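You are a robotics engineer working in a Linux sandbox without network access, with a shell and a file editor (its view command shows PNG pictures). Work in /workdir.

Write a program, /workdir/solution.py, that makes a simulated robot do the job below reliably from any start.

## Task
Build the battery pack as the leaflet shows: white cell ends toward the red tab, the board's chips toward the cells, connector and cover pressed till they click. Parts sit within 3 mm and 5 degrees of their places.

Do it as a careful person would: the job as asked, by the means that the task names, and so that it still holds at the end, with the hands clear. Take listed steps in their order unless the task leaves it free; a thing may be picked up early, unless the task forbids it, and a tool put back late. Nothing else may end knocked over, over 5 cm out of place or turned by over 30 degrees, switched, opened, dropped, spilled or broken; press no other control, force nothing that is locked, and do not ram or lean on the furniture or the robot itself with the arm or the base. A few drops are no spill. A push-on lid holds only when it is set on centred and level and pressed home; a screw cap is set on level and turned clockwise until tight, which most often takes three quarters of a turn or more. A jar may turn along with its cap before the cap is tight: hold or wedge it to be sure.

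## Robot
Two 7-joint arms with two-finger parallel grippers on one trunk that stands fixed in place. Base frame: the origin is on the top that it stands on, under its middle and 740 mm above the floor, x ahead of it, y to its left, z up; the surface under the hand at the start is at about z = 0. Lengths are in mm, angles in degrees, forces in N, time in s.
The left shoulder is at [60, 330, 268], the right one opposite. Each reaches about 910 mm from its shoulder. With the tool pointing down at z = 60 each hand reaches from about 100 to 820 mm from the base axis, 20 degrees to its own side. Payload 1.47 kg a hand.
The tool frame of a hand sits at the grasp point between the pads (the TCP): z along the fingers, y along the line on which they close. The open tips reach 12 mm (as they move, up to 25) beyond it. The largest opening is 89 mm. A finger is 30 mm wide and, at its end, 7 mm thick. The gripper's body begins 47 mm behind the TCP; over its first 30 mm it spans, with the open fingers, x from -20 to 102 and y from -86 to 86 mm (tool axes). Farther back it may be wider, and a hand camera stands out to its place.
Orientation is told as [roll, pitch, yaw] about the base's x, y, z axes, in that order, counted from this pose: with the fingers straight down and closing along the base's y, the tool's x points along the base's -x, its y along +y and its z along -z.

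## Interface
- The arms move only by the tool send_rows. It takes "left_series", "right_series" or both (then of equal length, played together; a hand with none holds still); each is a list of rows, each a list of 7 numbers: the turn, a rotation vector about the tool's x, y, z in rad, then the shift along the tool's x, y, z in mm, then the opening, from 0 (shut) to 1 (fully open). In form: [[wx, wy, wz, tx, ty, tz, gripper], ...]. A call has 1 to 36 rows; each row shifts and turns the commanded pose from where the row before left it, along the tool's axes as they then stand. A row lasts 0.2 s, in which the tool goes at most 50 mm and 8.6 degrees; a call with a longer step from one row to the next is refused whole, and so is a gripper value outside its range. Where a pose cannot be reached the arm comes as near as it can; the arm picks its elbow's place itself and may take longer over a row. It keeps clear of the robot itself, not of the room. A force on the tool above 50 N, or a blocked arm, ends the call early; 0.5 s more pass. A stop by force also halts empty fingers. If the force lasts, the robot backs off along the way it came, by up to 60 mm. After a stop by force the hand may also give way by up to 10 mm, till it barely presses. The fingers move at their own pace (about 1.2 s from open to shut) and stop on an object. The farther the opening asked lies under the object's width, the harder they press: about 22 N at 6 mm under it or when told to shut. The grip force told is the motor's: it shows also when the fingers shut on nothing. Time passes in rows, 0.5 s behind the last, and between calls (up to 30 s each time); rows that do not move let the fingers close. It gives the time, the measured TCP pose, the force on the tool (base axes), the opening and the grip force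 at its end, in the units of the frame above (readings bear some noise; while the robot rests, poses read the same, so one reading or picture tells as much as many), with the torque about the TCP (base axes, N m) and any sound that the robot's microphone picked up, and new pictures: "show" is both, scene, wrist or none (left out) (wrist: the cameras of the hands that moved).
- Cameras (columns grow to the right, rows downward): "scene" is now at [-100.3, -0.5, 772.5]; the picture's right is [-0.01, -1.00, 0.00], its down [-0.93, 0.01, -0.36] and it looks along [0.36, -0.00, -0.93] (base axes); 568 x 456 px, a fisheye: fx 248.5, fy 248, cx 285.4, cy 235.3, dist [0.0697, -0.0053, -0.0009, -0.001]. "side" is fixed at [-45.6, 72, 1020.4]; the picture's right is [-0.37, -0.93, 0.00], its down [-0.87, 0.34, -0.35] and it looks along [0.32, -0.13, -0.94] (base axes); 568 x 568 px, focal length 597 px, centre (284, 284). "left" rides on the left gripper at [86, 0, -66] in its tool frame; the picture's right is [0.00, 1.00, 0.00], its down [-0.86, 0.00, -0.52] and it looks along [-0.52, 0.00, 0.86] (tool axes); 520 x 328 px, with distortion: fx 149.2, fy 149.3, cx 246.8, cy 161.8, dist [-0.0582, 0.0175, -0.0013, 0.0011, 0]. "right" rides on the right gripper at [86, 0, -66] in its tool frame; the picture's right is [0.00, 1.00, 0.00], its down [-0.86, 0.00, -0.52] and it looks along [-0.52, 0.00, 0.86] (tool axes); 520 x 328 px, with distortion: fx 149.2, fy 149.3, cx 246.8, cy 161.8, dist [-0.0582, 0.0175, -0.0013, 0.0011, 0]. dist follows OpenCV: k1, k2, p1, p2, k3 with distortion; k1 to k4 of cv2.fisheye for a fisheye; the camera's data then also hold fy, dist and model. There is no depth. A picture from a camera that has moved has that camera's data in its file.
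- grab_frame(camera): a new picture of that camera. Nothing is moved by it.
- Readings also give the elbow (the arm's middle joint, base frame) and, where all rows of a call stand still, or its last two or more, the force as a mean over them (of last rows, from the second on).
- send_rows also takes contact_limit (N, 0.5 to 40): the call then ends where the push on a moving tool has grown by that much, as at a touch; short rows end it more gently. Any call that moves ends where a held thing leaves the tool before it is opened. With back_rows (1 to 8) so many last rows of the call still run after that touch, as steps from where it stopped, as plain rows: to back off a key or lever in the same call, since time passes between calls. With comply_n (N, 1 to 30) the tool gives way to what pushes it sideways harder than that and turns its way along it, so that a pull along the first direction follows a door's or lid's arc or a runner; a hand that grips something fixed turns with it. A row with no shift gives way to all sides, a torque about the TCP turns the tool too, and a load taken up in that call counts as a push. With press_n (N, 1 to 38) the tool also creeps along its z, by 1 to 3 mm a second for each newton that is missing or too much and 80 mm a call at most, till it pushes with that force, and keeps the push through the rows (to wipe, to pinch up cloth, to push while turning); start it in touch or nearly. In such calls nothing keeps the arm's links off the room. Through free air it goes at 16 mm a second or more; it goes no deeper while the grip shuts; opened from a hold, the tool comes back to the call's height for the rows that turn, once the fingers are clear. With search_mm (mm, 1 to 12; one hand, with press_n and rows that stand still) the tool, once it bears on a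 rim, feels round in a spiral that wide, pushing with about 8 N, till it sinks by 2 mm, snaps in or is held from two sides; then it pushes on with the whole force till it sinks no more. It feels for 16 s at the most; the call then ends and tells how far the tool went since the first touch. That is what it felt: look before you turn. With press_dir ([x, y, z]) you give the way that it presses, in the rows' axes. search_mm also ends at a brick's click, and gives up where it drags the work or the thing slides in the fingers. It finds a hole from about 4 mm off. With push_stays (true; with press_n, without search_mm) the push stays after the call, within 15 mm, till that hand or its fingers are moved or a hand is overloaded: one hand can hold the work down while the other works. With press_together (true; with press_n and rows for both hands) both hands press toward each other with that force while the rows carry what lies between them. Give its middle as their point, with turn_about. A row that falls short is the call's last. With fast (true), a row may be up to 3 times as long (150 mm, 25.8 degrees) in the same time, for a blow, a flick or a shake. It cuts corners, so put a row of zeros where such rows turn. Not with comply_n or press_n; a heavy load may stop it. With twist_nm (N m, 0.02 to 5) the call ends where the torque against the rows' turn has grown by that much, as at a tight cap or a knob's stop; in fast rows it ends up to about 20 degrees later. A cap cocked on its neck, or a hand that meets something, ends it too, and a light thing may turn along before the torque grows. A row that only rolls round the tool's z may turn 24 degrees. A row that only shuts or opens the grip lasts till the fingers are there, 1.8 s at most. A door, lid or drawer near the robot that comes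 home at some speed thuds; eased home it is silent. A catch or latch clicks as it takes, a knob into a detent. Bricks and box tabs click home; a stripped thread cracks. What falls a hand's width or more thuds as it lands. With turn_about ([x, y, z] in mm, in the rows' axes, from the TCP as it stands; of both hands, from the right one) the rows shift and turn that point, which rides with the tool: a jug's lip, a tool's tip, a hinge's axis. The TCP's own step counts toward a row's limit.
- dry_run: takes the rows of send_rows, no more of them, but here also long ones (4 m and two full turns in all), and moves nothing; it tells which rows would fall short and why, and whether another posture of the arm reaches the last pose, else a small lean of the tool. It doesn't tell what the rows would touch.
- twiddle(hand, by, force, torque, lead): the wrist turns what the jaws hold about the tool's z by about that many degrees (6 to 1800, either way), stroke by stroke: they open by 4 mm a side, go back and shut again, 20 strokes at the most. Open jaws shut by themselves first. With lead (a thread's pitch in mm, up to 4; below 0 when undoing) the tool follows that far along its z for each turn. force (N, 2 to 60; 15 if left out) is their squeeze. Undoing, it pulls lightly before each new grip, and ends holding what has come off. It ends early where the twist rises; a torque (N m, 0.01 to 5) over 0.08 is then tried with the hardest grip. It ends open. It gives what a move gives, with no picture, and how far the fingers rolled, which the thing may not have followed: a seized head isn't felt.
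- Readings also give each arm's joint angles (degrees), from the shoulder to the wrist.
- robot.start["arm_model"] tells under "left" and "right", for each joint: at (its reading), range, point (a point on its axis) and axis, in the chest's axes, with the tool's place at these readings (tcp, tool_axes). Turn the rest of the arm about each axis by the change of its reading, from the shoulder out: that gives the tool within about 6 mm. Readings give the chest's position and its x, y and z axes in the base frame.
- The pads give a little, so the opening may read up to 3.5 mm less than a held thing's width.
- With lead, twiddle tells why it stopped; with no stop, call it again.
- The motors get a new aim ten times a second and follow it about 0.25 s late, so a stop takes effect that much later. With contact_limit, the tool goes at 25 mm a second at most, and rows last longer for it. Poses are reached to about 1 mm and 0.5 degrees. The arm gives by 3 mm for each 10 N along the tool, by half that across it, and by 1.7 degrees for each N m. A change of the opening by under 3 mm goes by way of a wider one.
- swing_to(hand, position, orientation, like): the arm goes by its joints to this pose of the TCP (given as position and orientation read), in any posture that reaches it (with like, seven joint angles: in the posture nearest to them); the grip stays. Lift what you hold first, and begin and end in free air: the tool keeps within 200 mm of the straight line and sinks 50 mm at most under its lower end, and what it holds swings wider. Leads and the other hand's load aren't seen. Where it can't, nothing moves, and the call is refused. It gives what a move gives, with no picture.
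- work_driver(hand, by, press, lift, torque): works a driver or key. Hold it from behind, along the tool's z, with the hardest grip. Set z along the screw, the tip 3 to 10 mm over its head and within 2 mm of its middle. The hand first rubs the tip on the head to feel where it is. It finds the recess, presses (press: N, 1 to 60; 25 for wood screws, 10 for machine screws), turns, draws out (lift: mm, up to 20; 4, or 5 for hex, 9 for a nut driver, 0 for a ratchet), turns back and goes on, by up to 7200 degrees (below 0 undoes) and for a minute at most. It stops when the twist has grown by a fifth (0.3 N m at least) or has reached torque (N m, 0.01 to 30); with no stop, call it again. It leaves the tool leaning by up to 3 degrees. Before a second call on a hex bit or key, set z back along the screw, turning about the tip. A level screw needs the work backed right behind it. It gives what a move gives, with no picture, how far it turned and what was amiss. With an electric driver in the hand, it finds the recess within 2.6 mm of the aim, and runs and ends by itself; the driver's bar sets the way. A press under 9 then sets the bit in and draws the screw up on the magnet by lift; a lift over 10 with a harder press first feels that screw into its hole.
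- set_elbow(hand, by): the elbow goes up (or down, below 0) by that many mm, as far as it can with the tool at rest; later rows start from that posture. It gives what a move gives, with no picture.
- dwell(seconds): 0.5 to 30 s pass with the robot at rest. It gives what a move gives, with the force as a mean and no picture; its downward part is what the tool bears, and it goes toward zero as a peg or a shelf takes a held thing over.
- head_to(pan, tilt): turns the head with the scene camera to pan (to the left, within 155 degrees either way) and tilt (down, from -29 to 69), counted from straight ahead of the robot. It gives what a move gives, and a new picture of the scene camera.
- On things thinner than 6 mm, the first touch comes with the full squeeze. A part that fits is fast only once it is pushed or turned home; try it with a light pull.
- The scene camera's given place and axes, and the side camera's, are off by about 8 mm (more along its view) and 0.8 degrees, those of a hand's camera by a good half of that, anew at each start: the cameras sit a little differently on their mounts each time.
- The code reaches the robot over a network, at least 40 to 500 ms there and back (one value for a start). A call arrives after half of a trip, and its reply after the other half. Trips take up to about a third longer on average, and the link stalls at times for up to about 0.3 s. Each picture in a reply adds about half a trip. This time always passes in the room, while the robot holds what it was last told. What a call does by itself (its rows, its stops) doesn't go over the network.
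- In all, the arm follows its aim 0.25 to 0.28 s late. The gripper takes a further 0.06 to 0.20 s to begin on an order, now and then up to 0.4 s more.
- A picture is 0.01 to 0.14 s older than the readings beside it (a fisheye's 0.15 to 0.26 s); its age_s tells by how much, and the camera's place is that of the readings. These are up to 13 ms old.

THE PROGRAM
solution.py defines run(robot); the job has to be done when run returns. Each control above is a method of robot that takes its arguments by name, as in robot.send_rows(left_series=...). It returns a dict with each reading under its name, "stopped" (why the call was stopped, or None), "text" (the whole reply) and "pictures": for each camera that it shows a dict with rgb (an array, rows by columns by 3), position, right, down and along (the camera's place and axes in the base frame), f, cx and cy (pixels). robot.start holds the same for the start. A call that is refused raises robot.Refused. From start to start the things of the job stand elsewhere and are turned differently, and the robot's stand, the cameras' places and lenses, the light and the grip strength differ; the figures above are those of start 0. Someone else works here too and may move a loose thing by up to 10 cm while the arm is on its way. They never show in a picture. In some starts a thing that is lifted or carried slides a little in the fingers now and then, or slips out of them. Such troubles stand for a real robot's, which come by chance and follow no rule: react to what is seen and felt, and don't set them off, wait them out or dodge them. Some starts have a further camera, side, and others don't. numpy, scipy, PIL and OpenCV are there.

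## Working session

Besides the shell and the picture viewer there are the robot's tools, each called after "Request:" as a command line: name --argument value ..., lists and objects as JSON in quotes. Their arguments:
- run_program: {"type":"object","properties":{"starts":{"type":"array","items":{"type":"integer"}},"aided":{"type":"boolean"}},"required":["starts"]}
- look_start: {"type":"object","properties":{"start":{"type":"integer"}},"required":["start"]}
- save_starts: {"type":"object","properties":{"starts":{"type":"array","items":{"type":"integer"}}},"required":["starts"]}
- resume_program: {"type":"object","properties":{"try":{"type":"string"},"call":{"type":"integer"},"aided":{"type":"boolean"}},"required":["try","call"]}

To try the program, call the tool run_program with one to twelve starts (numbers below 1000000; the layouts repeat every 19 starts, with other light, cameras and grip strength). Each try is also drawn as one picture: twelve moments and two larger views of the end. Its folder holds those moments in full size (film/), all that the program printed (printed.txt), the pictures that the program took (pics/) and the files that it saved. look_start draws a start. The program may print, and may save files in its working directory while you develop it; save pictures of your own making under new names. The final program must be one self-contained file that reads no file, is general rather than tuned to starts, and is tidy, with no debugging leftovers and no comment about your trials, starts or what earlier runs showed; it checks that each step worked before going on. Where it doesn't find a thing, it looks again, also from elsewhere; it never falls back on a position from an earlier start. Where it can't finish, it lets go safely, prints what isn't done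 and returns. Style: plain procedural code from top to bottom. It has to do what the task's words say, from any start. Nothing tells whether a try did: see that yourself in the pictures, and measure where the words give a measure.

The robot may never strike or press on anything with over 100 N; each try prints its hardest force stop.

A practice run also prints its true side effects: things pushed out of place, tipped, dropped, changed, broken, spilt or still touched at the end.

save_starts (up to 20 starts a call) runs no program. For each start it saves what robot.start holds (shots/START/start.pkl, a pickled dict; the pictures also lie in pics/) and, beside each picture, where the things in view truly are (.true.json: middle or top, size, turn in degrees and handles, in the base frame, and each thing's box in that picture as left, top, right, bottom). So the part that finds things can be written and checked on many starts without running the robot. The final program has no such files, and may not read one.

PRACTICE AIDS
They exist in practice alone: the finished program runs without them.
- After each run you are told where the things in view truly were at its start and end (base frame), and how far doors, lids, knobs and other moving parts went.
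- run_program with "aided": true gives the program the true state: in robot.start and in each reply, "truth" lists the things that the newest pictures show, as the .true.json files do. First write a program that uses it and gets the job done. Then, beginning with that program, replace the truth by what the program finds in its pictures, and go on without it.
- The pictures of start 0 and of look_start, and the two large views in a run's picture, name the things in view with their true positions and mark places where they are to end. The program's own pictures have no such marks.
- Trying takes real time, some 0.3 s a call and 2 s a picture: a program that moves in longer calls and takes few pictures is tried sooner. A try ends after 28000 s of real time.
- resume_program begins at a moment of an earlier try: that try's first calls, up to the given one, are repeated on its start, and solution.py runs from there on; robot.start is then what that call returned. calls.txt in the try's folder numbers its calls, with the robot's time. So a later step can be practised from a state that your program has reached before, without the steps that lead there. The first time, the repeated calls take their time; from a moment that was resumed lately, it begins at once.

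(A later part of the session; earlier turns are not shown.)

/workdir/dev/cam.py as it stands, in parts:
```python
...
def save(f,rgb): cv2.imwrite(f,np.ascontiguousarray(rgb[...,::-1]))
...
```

View /workdir/runs/056_start299/film.png

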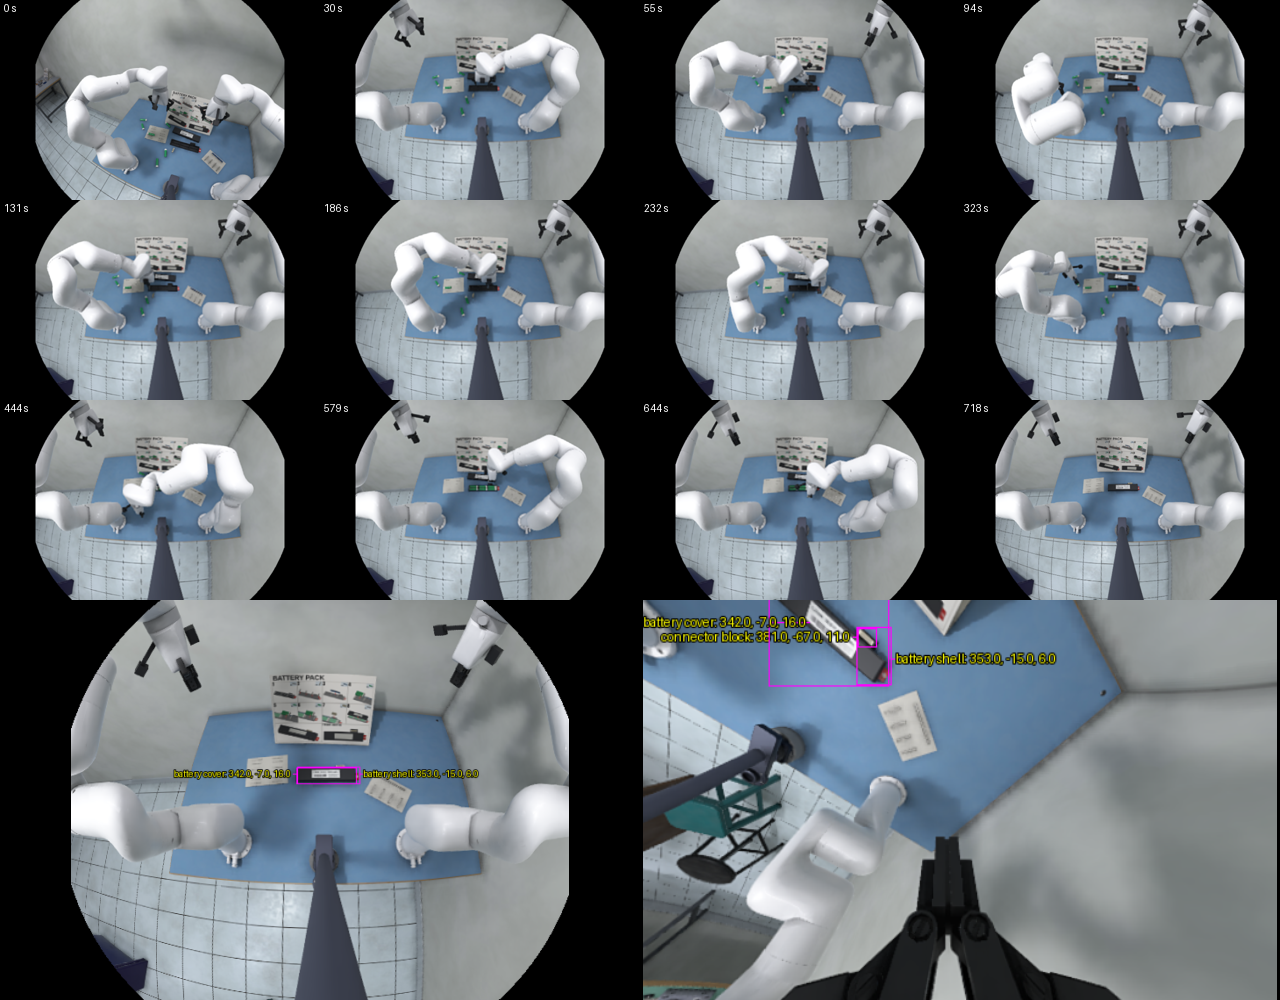

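```bash
cd /workdir/runs; for r in 056_start299 056_start300 055_start285; do echo $r; ls $r/pics | grep png | tail -32 | tr '\n' ' '; echo; done; cat ../dev/pm.py
```

```text
056_start299
318_left.png 332_left.png 334_left.png 339_right.png 346_right.png 349_right.png 362_right.png 364_right.png 367_right.png 372_left.png 388_left.png 395_left.png 398_left.png 412_left.png 414_left.png 417_left.png 428_right.png 430_right.png 433_right.png 442_right.png 457_right.png 459_right.png 480_right.png 483_right.png 487_right.png 495_right.png 510_right.png 513_right.png 520_right.png 523_right.png 525_right.png 527_right.png 
056_start300
258_right.png 272_right.png 274_right.png 276_right.png 284_right.png 286_right.png 300_right.png 302_right.png 306_left.png 314_left.png 316_left.png 330_left.png 332_left.png 336_right.png 344_right.png 346_right.png 360_right.png 362_right.png 366_left.png 383_right.png 390_right.png 393_right.png 406_right.png 408_right.png 414_left.png 422_left.png 438_left.png 440_left.png 447_left.png 449_left.png 451_left.png 453_left.png 
055_start285
368_left.png 381_left.png 383_left.png 385_left.png 393_left.png 395_left.png 408_left.png 411_left.png 413_left.png 420_left.png 422_left.png 436_left.png 438_left.png 441_left.png 448_left.png 452_left.png 465_left.png 467_left.png 470_left.png 486_left.png 493_left.png 496_left.png 510_left.png 512_left.png 515_left.png 523_left.png 543_left.png 546_left.png 554_left.png 556_left.png 558_left.png 560_left.png 
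"""pm.py run n1,n2,... [cols] [scale] -> tmp/a.png from a run's pics/"""
import sys,glob
from PIL import Image, ImageDraw
d='/workdir/runs/'+sys.argv[1]+'/pics/'; ns=sys.argv[2].split(','); nc=int(sys.argv[3]) if len(sys.argv)>3 else 4; s=float(sys.argv[4]) if len(sys.argv)>4 else 1
w,h=int(520*s),int(328*s); W=Image.new('RGB',(w*nc,h*-(-len(ns)//nc)))
for i,n in enumerate(ns):
    f=glob.glob(d+'%03d_*.png'%int(n))[0]; im=Image.open(f).convert('RGB').resize((w,h),Image.LANCZOS); ImageDraw.Draw(im).text((5,5),f.split('/')[-1],fill=(255,255,0)); W.paste(im,((i%nc)*w,(i//nc)*h))
W.save('/workdir/tmp/'+(sys.argv[5] if len(sys.argv)>5 else 'a')+'.png')
```

```bash
cd /workdir/dev; python3 - <<'E'
from PIL import Image, ImageDraw
import glob
items=[('056_start299',520),('056_start299',510),('056_start300',447),('056_start300',438),('055_start285',554),('055_start285',368)]
W=Image.new('RGB',(780*2,492*3))
for i,(r,n) in enumerate(items):
    f=glob.glob(f'/workdir/runs/{r}/pics/{n:03d}_*.png')[0]
    im=Image.open(f).convert('RGB').resize((780,492),Image.LANCZOS); ImageDraw.Draw(im).text((5,5),r+' '+str(n),fill=(255,255,0)); W.paste(im,((i%2)*780,(i//2)*492))
W.save('/workdir/tmp/chk.png')
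E
ls ../runs/055_start285/pics | grep png | tr '\n' ' '
```

```text
000_left.png 000_right.png 000_scene.png 000_side.png 001_scene.png 004_scene.png 007_right.png 009_right.png 012_right.png 014_right.png 017_right.png 019_right.png 022_right.png 024_right.png 027_right.png 032_left.png 036_left.png 038_left.png 043_left.png 047_left.png 049_left.png 052_left.png 056_right.png 059_right.png 061_right.png 064_right.png 070_left.png 090_right.png 092_right.png 095_right.png 097_right.png 099_right.png 102_right.png 104_right.png 106_right.png 109_right.png 114_left.png 132_right.png 135_right.png 137_right.png 139_right.png 141_right.png 144_right.png 146_right.png 148_right.png 153_left.png 155_left.png 157_left.png 159_left.png 162_left.png 164_left.png 166_left.png 168_left.png 171_left.png 175_right.png 184_right.png 201_right.png 204_right.png 213_right.png 229_right.png 232_right.png 241_right.png 261_right.png 264_right.png 273_right.png 288_right.png 291_right.png 303_right.png 311_right.png 326_right.png 331_left.png 338_left.png 340_left.png 354_left.png 356_left.png 358_left.png 365_left.png 368_left.png 381_left.png 383_left.png 385_left.png 393_left.png 395_left.png 408_left.png 411_left.png 413_left.png 420_left.png 422_left.png 436_left.png 438_left.png 441_left.png 448_left.png 452_left.png 465_left.png 467_left.png 470_left.png 486_left.png 493_left.png 496_left.png 510_left.png 512_left.png 515_left.png 523_left.png 543_left.png 546_left.png 554_left.png 556_left.png 558_left.png 560_left.png 
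```

View /workdir/tmp/chk.png

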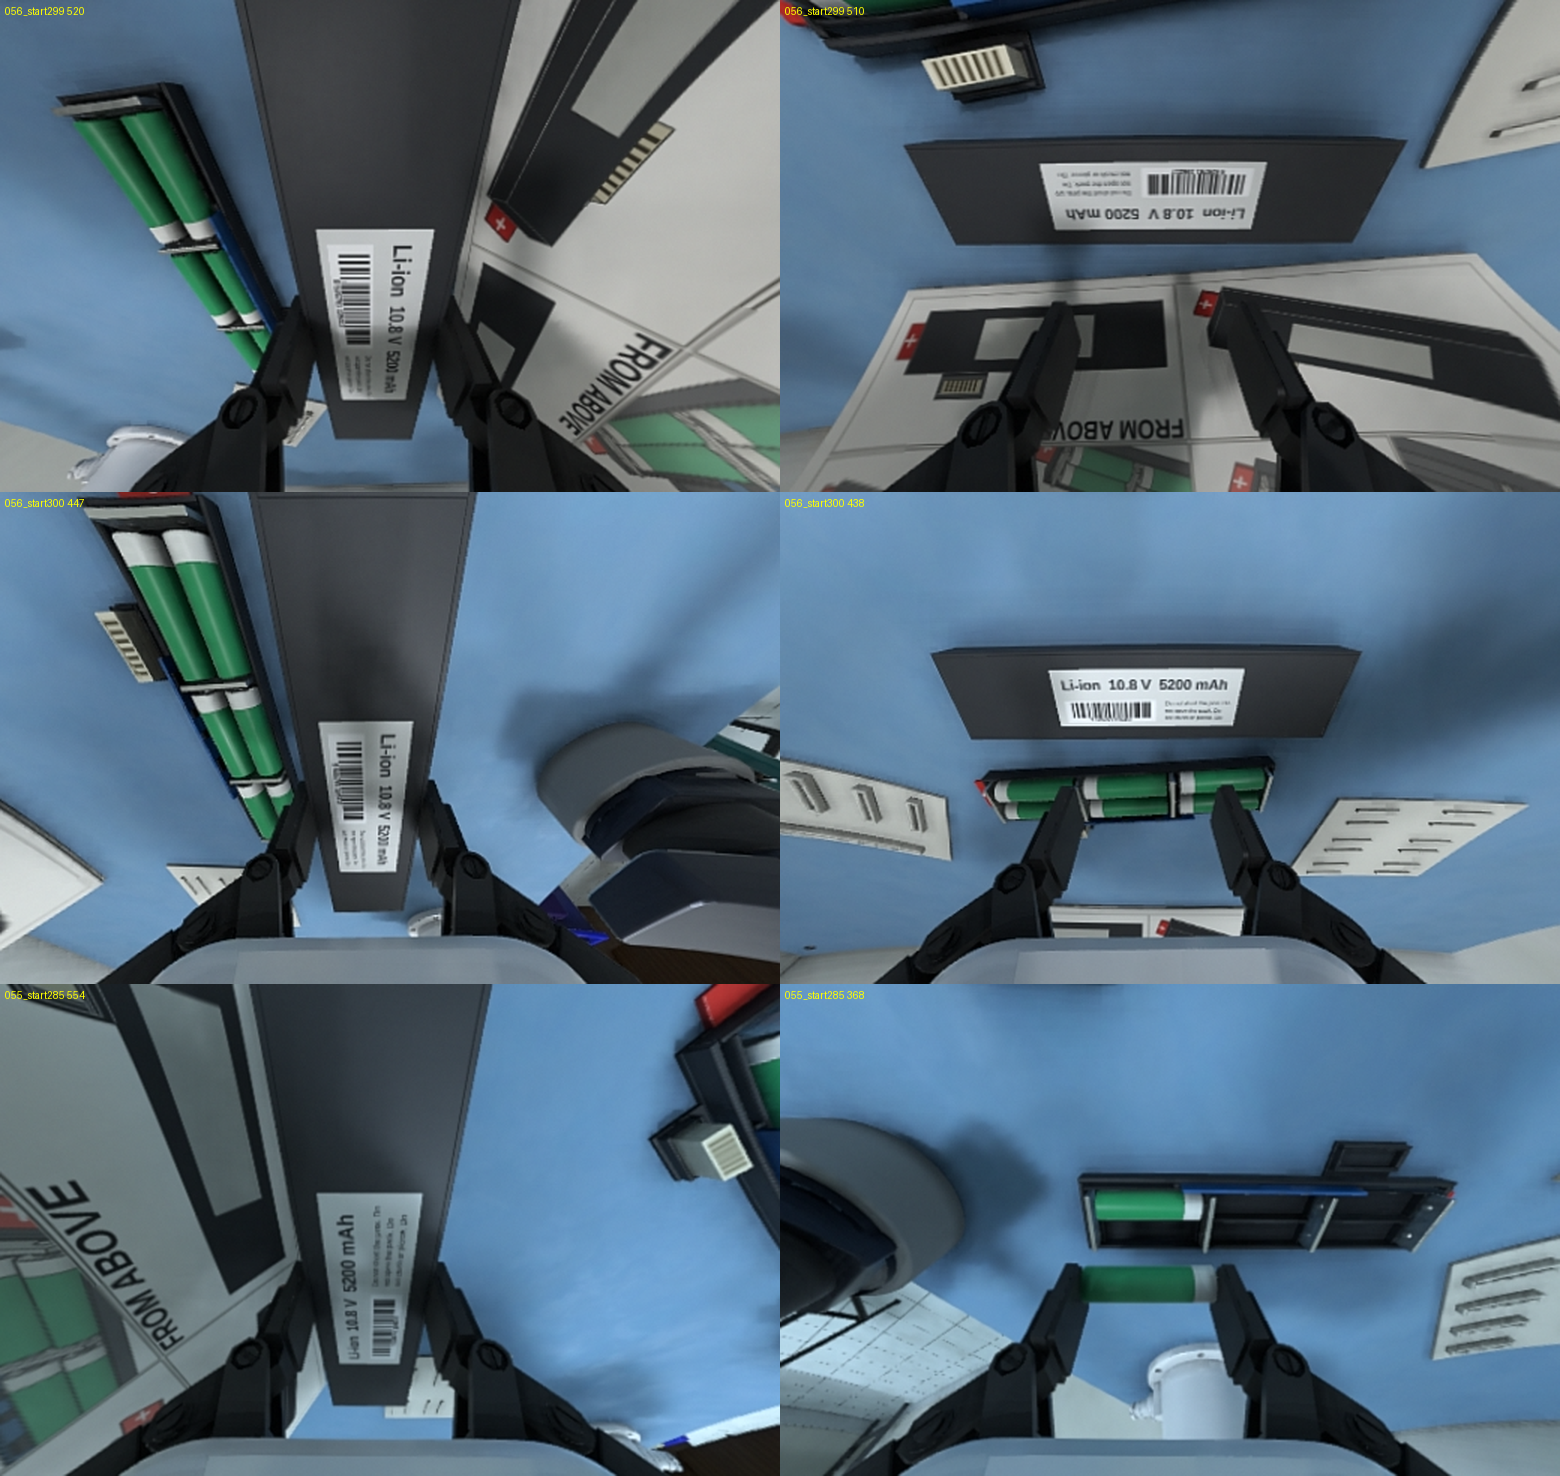

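```bash
cd /workdir/dev; python3 pm.py 055_start285 291,303,311,326,331,354 2 1.5 chk2
```

```text
(no output)
```

View /workdir/tmp/chk2.png

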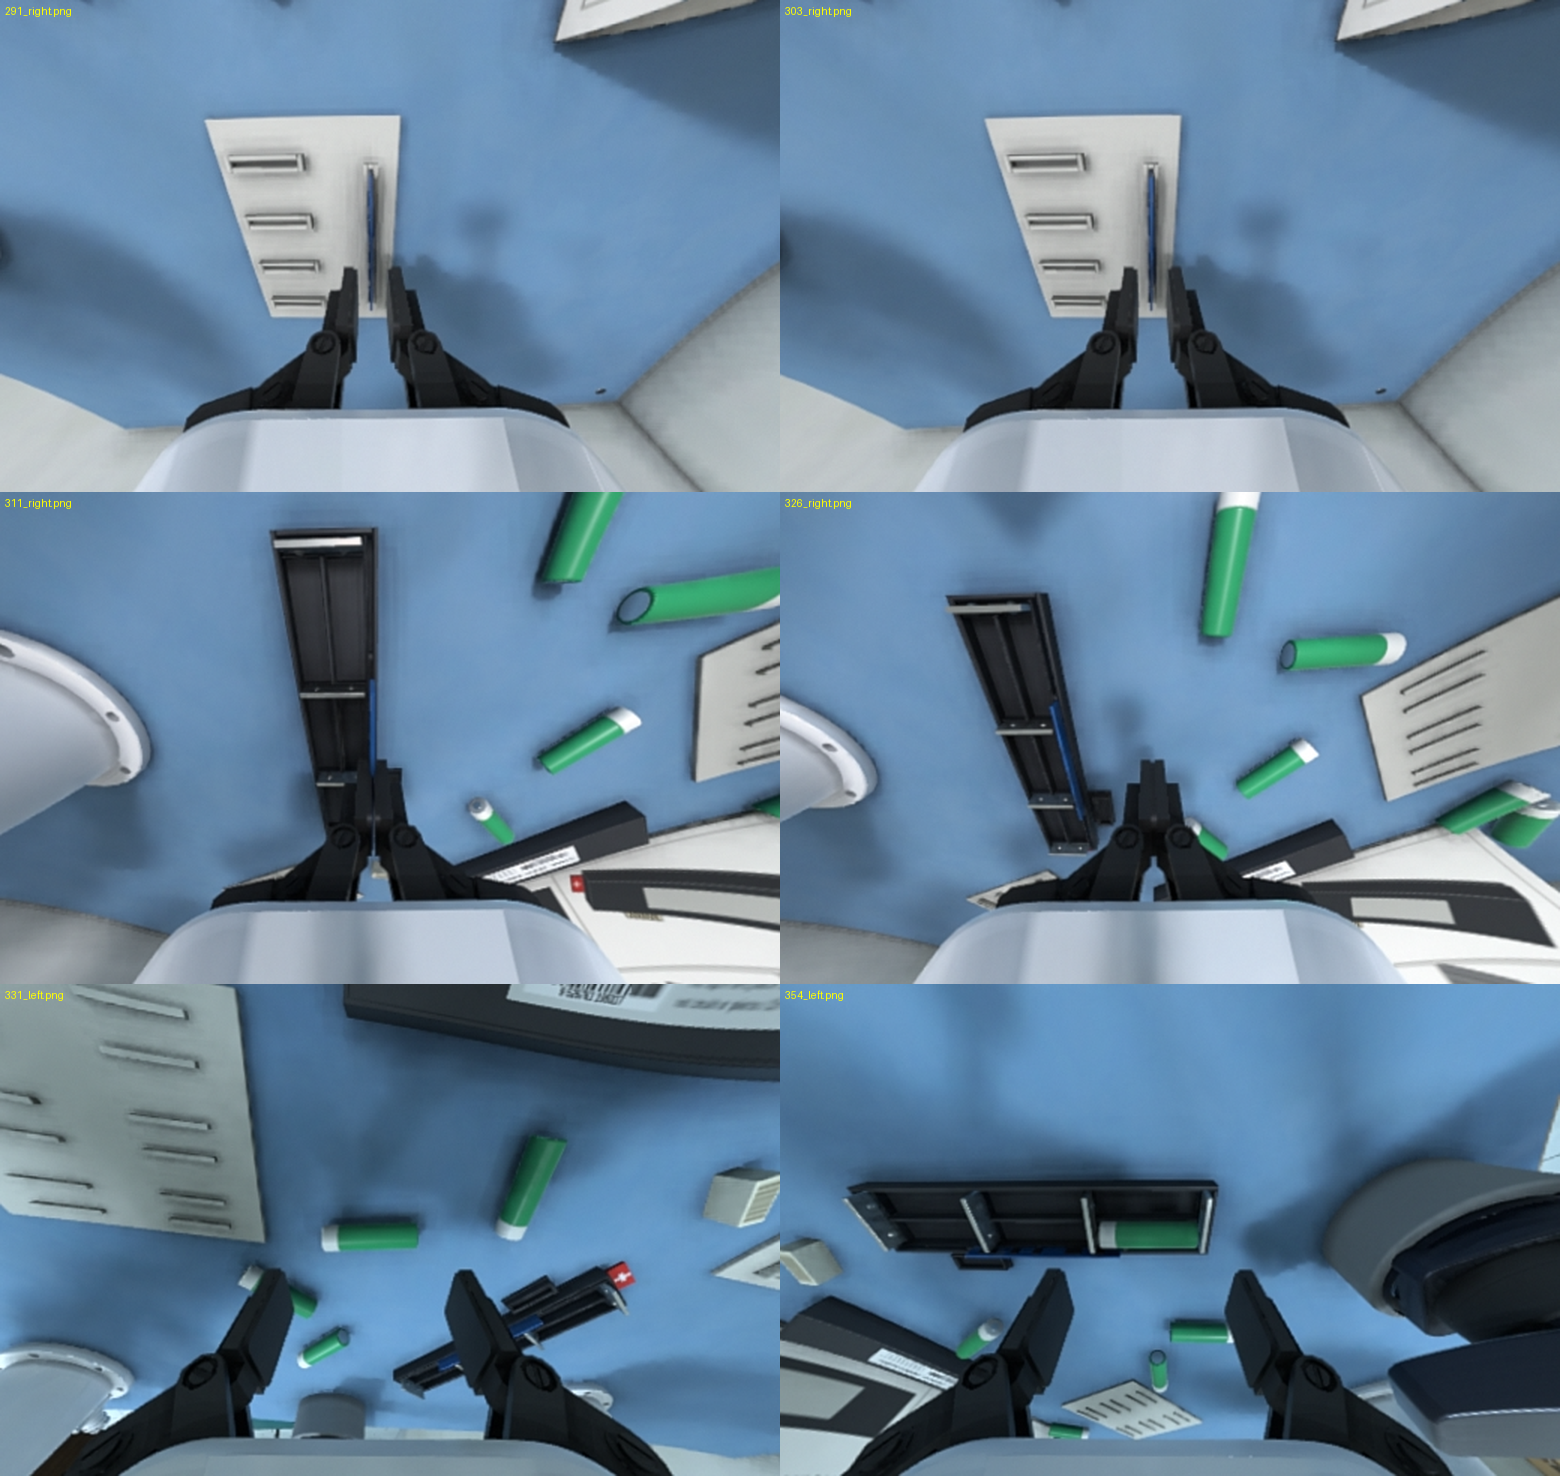

